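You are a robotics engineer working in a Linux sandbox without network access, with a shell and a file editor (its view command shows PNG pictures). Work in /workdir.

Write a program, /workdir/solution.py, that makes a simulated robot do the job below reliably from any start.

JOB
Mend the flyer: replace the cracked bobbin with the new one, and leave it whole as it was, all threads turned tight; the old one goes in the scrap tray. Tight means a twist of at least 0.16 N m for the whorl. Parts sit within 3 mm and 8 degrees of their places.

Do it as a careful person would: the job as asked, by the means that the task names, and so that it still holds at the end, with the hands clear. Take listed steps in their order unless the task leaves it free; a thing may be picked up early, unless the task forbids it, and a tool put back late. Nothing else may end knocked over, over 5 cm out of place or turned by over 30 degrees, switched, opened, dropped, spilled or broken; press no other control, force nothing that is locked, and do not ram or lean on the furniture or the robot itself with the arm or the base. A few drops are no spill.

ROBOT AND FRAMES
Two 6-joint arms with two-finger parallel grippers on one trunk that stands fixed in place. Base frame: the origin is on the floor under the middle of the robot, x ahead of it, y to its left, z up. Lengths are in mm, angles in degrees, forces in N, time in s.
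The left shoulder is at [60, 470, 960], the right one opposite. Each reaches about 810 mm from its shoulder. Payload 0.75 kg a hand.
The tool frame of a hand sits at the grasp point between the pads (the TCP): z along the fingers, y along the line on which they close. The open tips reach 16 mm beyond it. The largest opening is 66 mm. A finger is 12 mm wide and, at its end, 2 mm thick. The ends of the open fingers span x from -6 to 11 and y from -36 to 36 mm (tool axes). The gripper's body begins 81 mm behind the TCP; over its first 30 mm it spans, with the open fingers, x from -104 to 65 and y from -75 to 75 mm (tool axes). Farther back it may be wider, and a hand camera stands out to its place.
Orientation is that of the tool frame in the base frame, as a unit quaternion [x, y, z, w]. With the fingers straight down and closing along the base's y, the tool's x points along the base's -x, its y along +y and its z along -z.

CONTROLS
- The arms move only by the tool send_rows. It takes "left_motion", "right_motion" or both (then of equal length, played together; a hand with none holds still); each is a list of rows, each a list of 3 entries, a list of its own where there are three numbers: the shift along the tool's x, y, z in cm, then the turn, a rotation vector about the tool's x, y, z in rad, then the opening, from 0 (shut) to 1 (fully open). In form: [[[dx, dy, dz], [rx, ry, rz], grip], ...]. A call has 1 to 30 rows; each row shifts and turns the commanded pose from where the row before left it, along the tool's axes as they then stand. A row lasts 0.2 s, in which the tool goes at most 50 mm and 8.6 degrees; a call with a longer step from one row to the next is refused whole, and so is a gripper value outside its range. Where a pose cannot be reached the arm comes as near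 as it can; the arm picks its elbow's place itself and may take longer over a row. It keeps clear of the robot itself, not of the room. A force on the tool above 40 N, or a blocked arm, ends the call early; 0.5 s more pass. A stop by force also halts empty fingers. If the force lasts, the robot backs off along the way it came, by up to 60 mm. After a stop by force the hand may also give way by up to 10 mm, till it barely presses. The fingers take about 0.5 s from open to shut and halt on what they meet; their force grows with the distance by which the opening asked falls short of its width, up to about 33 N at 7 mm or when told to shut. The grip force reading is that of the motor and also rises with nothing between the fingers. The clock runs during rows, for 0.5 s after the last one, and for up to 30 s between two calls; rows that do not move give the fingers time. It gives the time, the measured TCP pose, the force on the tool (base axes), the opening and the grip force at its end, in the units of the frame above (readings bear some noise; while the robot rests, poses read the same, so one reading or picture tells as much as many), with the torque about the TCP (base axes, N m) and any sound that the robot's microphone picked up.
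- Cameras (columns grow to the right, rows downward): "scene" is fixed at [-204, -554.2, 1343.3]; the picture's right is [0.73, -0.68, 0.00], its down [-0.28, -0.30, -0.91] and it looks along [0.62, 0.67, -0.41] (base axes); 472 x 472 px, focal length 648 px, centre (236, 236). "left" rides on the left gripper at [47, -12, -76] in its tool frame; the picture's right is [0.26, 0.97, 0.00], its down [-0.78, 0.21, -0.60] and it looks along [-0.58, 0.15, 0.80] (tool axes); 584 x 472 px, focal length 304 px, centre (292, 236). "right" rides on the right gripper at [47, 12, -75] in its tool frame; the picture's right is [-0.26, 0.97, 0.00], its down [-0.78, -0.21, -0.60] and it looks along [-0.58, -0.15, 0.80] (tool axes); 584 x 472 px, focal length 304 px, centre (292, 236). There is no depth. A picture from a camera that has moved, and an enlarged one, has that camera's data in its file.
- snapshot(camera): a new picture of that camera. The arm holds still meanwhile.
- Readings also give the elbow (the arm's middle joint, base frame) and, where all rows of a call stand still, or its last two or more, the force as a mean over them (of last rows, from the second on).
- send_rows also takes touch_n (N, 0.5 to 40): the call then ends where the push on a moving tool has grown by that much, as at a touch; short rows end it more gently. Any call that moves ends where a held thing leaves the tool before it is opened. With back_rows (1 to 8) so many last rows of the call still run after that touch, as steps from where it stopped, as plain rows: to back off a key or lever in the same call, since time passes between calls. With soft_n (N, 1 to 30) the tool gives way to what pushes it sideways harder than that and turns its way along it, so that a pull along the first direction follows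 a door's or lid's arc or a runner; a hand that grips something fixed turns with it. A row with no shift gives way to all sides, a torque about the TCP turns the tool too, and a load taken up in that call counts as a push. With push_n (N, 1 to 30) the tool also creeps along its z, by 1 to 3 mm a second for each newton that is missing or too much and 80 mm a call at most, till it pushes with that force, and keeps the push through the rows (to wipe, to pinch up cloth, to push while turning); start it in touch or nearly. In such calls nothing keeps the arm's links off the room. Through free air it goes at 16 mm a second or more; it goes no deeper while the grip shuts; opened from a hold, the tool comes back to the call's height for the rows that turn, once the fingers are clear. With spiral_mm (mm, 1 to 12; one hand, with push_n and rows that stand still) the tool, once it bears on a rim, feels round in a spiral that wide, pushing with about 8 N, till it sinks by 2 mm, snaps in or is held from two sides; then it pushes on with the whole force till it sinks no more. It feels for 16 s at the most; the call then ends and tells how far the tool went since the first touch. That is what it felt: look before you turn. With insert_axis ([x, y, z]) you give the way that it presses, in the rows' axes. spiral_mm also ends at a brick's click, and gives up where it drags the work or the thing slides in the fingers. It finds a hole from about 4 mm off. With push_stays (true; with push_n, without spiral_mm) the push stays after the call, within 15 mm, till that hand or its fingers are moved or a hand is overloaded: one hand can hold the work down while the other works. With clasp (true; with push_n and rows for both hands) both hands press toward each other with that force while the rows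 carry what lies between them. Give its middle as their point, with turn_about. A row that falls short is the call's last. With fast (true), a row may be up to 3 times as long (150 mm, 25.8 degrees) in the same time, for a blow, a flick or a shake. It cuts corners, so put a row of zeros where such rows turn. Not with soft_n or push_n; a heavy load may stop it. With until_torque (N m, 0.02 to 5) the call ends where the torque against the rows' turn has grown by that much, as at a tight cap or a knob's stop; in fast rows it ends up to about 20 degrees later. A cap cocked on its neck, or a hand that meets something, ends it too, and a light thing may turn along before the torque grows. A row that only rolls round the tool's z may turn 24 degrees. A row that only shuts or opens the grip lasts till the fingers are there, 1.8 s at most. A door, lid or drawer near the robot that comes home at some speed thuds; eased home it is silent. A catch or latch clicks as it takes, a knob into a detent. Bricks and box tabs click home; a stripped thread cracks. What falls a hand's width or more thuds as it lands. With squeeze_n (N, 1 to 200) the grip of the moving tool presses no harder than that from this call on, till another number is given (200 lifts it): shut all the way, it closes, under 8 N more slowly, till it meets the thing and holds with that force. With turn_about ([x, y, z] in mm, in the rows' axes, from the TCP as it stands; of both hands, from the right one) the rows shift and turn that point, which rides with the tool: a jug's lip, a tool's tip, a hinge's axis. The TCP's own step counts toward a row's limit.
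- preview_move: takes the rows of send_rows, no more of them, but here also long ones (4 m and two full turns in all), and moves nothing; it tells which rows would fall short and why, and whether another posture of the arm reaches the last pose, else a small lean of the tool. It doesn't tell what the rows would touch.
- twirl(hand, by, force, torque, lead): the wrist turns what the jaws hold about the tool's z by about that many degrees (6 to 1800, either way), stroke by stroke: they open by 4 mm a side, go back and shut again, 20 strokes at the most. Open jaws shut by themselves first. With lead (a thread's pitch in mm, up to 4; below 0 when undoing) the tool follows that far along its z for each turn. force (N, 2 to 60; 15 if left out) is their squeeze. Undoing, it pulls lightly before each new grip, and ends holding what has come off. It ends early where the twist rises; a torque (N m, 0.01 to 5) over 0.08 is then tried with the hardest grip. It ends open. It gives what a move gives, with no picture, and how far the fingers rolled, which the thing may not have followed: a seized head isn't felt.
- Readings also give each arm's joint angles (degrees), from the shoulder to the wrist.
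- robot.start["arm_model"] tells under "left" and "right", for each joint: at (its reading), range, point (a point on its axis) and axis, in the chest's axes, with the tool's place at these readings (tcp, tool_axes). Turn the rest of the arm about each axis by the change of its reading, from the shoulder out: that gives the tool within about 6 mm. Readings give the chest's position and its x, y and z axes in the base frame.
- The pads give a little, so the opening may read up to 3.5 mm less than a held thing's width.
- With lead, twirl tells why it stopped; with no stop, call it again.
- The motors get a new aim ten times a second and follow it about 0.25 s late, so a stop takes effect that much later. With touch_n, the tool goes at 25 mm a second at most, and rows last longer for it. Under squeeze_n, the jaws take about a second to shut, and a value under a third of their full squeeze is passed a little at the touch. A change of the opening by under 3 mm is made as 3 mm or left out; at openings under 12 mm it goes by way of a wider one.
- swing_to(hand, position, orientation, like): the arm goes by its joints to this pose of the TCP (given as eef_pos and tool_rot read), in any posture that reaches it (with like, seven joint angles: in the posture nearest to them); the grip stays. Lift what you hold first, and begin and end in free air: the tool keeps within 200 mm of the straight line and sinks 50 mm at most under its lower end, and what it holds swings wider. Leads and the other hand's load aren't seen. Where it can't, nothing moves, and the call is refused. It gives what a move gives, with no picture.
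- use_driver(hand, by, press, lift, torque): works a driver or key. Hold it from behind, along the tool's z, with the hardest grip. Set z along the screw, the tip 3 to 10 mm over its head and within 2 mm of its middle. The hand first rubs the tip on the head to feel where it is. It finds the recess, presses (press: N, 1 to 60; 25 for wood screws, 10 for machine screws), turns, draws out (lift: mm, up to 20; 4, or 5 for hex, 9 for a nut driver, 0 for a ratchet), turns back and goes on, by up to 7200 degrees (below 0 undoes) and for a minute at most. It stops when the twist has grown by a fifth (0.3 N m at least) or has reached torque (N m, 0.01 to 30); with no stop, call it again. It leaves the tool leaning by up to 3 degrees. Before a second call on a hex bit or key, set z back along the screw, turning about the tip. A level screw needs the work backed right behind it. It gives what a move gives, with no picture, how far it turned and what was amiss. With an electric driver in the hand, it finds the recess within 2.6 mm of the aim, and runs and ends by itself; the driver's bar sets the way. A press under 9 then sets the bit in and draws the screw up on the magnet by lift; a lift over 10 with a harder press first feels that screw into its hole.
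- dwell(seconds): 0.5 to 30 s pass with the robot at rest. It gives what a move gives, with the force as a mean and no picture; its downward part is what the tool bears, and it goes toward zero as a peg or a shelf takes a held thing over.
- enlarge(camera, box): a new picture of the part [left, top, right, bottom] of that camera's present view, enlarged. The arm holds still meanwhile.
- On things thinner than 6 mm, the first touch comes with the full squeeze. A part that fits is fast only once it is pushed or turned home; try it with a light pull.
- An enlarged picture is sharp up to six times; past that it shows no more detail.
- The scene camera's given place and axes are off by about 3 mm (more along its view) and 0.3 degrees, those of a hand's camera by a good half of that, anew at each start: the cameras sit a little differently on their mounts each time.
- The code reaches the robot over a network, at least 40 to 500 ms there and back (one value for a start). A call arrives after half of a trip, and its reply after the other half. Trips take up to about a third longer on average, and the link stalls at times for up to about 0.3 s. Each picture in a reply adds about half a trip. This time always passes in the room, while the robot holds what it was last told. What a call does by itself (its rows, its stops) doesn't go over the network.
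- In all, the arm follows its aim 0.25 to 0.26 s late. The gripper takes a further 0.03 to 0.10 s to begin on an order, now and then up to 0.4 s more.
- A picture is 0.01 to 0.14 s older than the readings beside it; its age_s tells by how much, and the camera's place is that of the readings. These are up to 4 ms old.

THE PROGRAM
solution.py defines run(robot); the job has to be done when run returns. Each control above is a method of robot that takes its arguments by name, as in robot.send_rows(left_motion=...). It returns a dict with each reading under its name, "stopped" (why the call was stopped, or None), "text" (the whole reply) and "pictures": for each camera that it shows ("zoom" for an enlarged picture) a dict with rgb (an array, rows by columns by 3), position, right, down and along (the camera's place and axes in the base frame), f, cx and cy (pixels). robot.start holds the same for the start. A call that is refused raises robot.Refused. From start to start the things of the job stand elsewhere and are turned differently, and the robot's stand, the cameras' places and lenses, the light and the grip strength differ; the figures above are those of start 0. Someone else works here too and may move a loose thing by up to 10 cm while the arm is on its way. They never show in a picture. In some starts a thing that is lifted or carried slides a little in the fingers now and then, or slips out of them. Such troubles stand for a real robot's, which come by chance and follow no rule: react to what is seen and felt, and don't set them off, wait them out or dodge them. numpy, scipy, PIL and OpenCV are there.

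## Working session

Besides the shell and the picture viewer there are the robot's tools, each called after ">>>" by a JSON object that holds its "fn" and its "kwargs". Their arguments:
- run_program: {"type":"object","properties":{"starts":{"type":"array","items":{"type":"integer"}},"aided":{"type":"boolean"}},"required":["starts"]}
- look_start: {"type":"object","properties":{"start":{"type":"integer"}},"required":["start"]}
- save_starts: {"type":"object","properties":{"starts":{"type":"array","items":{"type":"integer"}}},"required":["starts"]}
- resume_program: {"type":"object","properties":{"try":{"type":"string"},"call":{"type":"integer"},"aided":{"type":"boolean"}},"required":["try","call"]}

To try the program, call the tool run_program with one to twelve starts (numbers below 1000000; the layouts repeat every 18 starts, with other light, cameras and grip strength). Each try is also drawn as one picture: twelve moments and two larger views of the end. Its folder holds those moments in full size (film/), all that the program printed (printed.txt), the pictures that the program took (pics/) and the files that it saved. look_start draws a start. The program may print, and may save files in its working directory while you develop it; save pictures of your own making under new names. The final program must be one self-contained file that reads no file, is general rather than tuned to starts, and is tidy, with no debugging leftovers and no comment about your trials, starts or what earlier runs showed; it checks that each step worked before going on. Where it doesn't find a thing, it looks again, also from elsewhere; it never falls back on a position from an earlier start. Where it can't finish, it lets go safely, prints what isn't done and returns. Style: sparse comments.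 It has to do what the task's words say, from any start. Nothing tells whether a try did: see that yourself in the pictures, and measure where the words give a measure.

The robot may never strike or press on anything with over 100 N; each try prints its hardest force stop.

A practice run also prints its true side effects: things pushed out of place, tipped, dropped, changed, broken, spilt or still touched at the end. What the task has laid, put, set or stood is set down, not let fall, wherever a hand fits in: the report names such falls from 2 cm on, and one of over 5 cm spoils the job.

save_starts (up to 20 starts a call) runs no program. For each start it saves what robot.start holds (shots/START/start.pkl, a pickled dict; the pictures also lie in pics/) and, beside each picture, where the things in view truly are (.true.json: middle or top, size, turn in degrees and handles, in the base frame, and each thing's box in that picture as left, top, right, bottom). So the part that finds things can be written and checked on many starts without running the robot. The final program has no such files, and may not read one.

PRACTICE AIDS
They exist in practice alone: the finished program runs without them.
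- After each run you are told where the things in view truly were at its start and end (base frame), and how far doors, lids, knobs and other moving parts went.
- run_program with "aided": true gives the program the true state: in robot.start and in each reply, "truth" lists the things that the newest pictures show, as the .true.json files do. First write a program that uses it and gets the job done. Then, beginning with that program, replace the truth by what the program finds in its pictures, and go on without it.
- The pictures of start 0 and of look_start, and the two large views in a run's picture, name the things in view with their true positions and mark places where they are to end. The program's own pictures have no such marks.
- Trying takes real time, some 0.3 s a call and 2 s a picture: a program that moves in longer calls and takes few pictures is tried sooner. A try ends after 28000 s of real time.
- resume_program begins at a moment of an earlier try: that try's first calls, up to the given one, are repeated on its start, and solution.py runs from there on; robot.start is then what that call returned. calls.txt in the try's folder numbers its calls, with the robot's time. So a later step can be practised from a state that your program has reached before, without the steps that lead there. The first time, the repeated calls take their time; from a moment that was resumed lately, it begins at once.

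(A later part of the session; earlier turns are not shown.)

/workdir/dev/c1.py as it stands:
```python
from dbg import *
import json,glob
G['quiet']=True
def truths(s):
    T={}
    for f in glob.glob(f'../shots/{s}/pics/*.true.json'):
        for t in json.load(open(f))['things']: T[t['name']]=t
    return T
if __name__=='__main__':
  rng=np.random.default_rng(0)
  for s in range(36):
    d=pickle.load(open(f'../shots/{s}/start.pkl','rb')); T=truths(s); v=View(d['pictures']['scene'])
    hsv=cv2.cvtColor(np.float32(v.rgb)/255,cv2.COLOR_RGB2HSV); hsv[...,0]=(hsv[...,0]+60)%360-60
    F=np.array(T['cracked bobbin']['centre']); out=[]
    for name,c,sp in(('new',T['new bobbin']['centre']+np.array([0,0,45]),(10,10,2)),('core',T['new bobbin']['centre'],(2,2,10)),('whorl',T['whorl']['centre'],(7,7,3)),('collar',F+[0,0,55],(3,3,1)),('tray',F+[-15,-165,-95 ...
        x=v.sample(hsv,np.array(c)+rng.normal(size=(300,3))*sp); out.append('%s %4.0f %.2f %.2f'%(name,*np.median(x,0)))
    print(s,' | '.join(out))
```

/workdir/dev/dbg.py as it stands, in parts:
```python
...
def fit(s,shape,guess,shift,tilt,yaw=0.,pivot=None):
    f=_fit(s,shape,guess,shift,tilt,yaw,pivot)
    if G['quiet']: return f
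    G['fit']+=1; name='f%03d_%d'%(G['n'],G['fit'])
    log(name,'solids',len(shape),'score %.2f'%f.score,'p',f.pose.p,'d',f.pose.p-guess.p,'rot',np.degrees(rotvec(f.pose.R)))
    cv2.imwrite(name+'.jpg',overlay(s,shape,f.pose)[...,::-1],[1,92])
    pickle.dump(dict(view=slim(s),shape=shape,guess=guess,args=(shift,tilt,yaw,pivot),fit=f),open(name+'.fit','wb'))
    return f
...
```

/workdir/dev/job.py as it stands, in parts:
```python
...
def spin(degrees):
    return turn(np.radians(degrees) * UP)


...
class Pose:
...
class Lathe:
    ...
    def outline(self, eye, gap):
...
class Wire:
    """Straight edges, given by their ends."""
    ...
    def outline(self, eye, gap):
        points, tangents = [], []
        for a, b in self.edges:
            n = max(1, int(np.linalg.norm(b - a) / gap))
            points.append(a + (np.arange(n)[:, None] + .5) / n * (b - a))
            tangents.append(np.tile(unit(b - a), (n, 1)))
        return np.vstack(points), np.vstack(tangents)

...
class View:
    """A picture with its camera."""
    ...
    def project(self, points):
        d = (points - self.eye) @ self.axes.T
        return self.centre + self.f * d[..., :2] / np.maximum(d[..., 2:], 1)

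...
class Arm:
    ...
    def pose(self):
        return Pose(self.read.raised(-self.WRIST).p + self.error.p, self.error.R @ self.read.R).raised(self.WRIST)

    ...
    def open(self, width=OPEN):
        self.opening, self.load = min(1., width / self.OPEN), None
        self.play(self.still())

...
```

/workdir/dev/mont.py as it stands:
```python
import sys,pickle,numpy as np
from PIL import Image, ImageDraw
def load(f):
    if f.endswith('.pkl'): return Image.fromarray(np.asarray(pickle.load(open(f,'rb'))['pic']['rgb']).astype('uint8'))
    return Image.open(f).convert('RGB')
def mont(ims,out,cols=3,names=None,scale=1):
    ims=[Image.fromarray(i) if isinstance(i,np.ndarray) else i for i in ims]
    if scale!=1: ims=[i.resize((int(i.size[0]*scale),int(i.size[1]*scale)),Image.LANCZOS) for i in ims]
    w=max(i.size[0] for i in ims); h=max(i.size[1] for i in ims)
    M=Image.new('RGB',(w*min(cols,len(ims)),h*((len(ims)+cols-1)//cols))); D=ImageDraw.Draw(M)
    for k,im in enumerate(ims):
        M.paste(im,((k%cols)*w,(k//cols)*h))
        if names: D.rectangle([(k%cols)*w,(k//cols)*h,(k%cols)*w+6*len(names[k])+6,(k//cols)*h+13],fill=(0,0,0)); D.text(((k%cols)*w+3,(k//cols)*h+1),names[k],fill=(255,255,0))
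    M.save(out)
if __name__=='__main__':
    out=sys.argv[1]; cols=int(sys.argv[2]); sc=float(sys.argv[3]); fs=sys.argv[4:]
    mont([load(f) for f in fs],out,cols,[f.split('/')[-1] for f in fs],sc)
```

View /tmp/m.png

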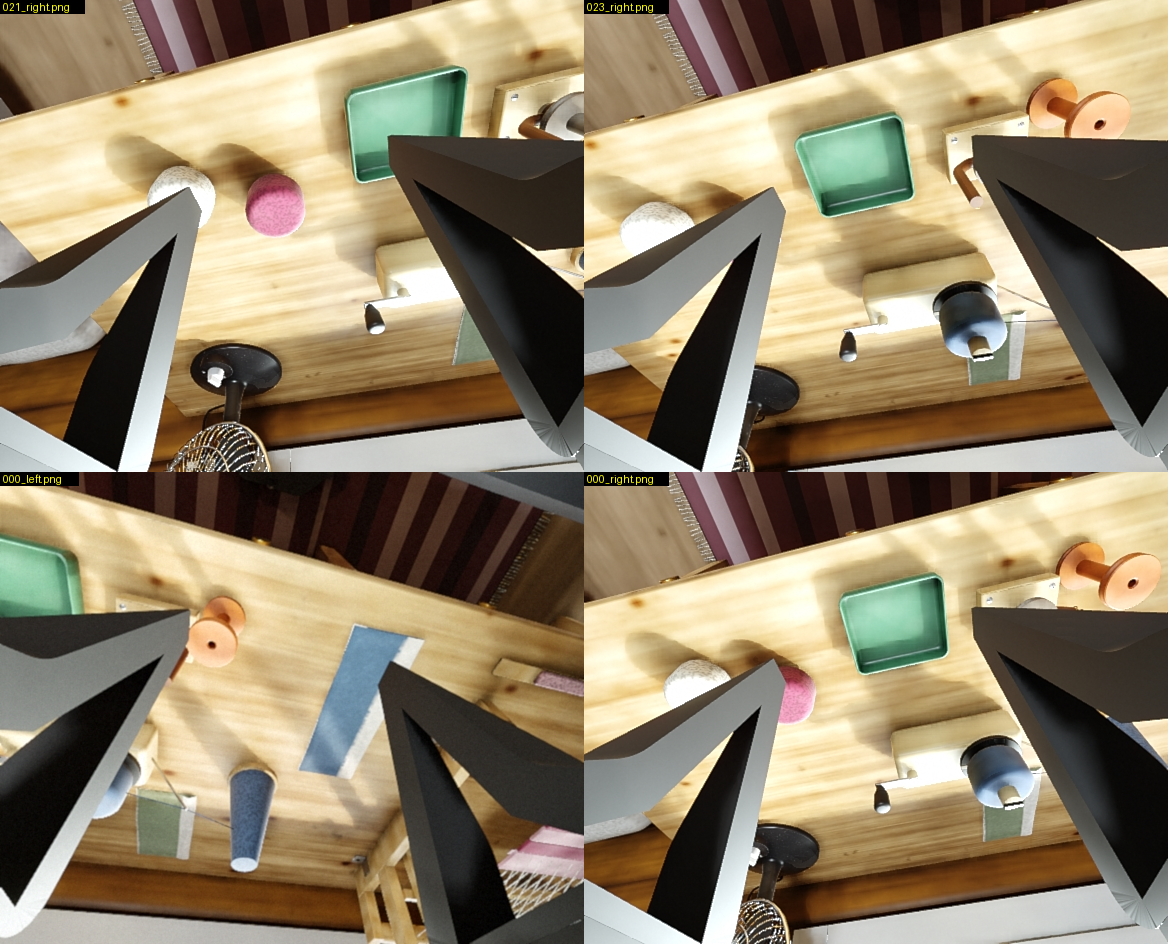

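```bash
cd /workdir/dev && cat > t1.py <<'E'
from c1 import *
import mont
def rect(a,b,z,c=8): return [((s*a,-b+c,z),(s*a,b-c,z)) for s in(-1,1)]+[((-a+c,s*b,z),(a-c,s*b,z)) for s in(-1,1)]
ims=[]
for s,cam in((13,'right'),(0,'scene'),(4,'scene'),(7,'scene')):
    d=pickle.load(open(f'../shots/{s}/start.pkl','rb')); T=truths(s); v=View(d['pictures'][cam])
    P=Pose(np.r_[T['scrap tray']['centre'][:2],780],spin(90))
    sh=[Wire(rect(66.5,56.5,30))]
    f=v.fit(sh,P,6,2 if cam!='scene' else 0,3); print(s,f.score,f.pose.p-P.p)
    uv=v.project(f.pose.p).astype(int); im=cv2.resize(v.rgb,None,fx=3,fy=3,interpolation=cv2.INTER_CUBIC)
    for u in v.project(f.pose(sh[0].outline(v.eye,12)[0])): cv2.circle(im,(int(u[0]*3+1),int(u[1]*3+1)),1,(255,0,0),-1)
    ims.append(im[max(0,3*uv[1]-200):3*uv[1]+170,max(0,3*uv[0]-250):3*uv[0]+250])
mont.mont(ims,'/tmp/m.png',2)
E
python3 t1.py; python3 c1.py | head -18
```

```text
13 0.5637723456339717 [  0.99 -12.89   5.16]
0 0.9309491579780032 [ 9.34  0.23 -2.33]
4 0.9162722106624948 [-2.99 -2.59 -2.09]
7 0.7259929053602184 [ 5.48 -1.62  2.2 ]
0 new   29 0.28 0.89 | core   27 0.84 0.62 | whorl   27 0.46 0.58 | collar   11 0.78 0.33 | tray  156 0.18 0.77 | table   44 0.22 0.76
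1 new   31 0.68 0.95 | core   19 0.45 0.68 | whorl   26 0.53 0.60 | collar   10 0.86 0.15 | tray  148 0.31 0.83 | table   41 0.35 0.92
2 new   33 0.40 1.00 | core   24 0.82 0.68 | whorl   27 0.45 0.73 | collar   15 0.60 0.56 | tray  152 0.34 0.71 | table   41 0.35 0.84
3 new   16 0.02 1.00 | core   18 0.85 0.48 | whorl   15 0.50 0.31 | collar    7 0.86 0.15 | tray  157 0.35 0.64 | table   34 0.24 0.79
4 new   28 0.51 0.94 | core   21 0.87 0.58 | whorl   24 0.49 0.72 | collar   11 0.69 0.45 | tray  145 0.27 0.77 | table   35 0.34 0.89
5 new   27 0.65 0.87 | core   20 0.90 0.55 | whorl   23 0.55 0.58 | collar   10 0.87 0.15 | tray  142 0.29 0.72 | table   35 0.40 0.84
6 new   28 0.59 0.89 | core   21 0.86 0.62 | whorl   24 0.57 0.59 | collar   15 0.83 0.22 | tray  146 0.34 0.68 | table   37 0.41 0.83
7 new   28 0.52 0.87 | core   19 0.89 0.53 | whorl   22 0.49 0.59 | collar    9 0.76 0.34 | tray  147 0.26 0.68 | table   34 0.38 0.79
8 new   26 0.55 0.91 | core   20 0.87 0.55 | whorl   22 0.52 0.54 | collar    7 0.81 0.18 | tray  152 0.33 0.73 | table   37 0.36 0.84
9 new   28 0.59 0.85 | core   28 0.61 0.85 | whorl   26 0.45 0.69 | collar   17 0.48 0.67 | tray  157 0.35 0.72 | table   39 0.36 0.79
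10 new   33 0.45 0.98 | core   26 0.81 0.74 | whorl   29 0.48 0.72 | collar   15 0.53 0.71 | tray  150 0.29 0.85 | table   42 0.33 0.90
11 new   25 0.56 0.73 | core   25 0.82 0.63 | whorl   24 0.58 0.47 | collar   11 0.55 0.53 | tray  161 0.38 0.73 | table   45 0.30 0.73
12 new   34 0.40 0.93 | core   34 0.66 0.87 | whorl   31 0.33 0.80 | collar   11 0.40 0.76 | tray  164 0.39 0.74 | table   47 0.27 0.84
13 new   33 0.50 0.98 | core   26 0.88 0.76 | whorl   29 0.51 0.78 | collar   15 0.64 0.64 | tray  143 0.32 0.79 | table   42 0.36 0.91
14 new   26 0.59 0.78 | core   17 0.89 0.46 | whorl   23 0.52 0.56 | collar    7 0.83 0.10 | tray  149 0.36 0.67 | table   38 0.44 0.62
15 new   31 0.50 0.89 | core   25 0.87 0.65 | whorl   26 0.55 0.62 | collar   10 0.84 0.27 | tray  151 0.39 0.63 | table   40 0.39 0.71
16 new   30 0.51 0.94 | core   31 0.52 0.86 | whorl   27 0.46 0.69 | collar   13 0.53 0.65 | tray  144 0.29 0.76 | table   38 0.36 0.89
17 new   31 0.40 1.00 | core   25 0.86 0.80 | whorl   30 0.48 0.90 | collar   16 0.49 0.87 | tray  142 0.27 0.80 | table   37 0.32 0.96
```

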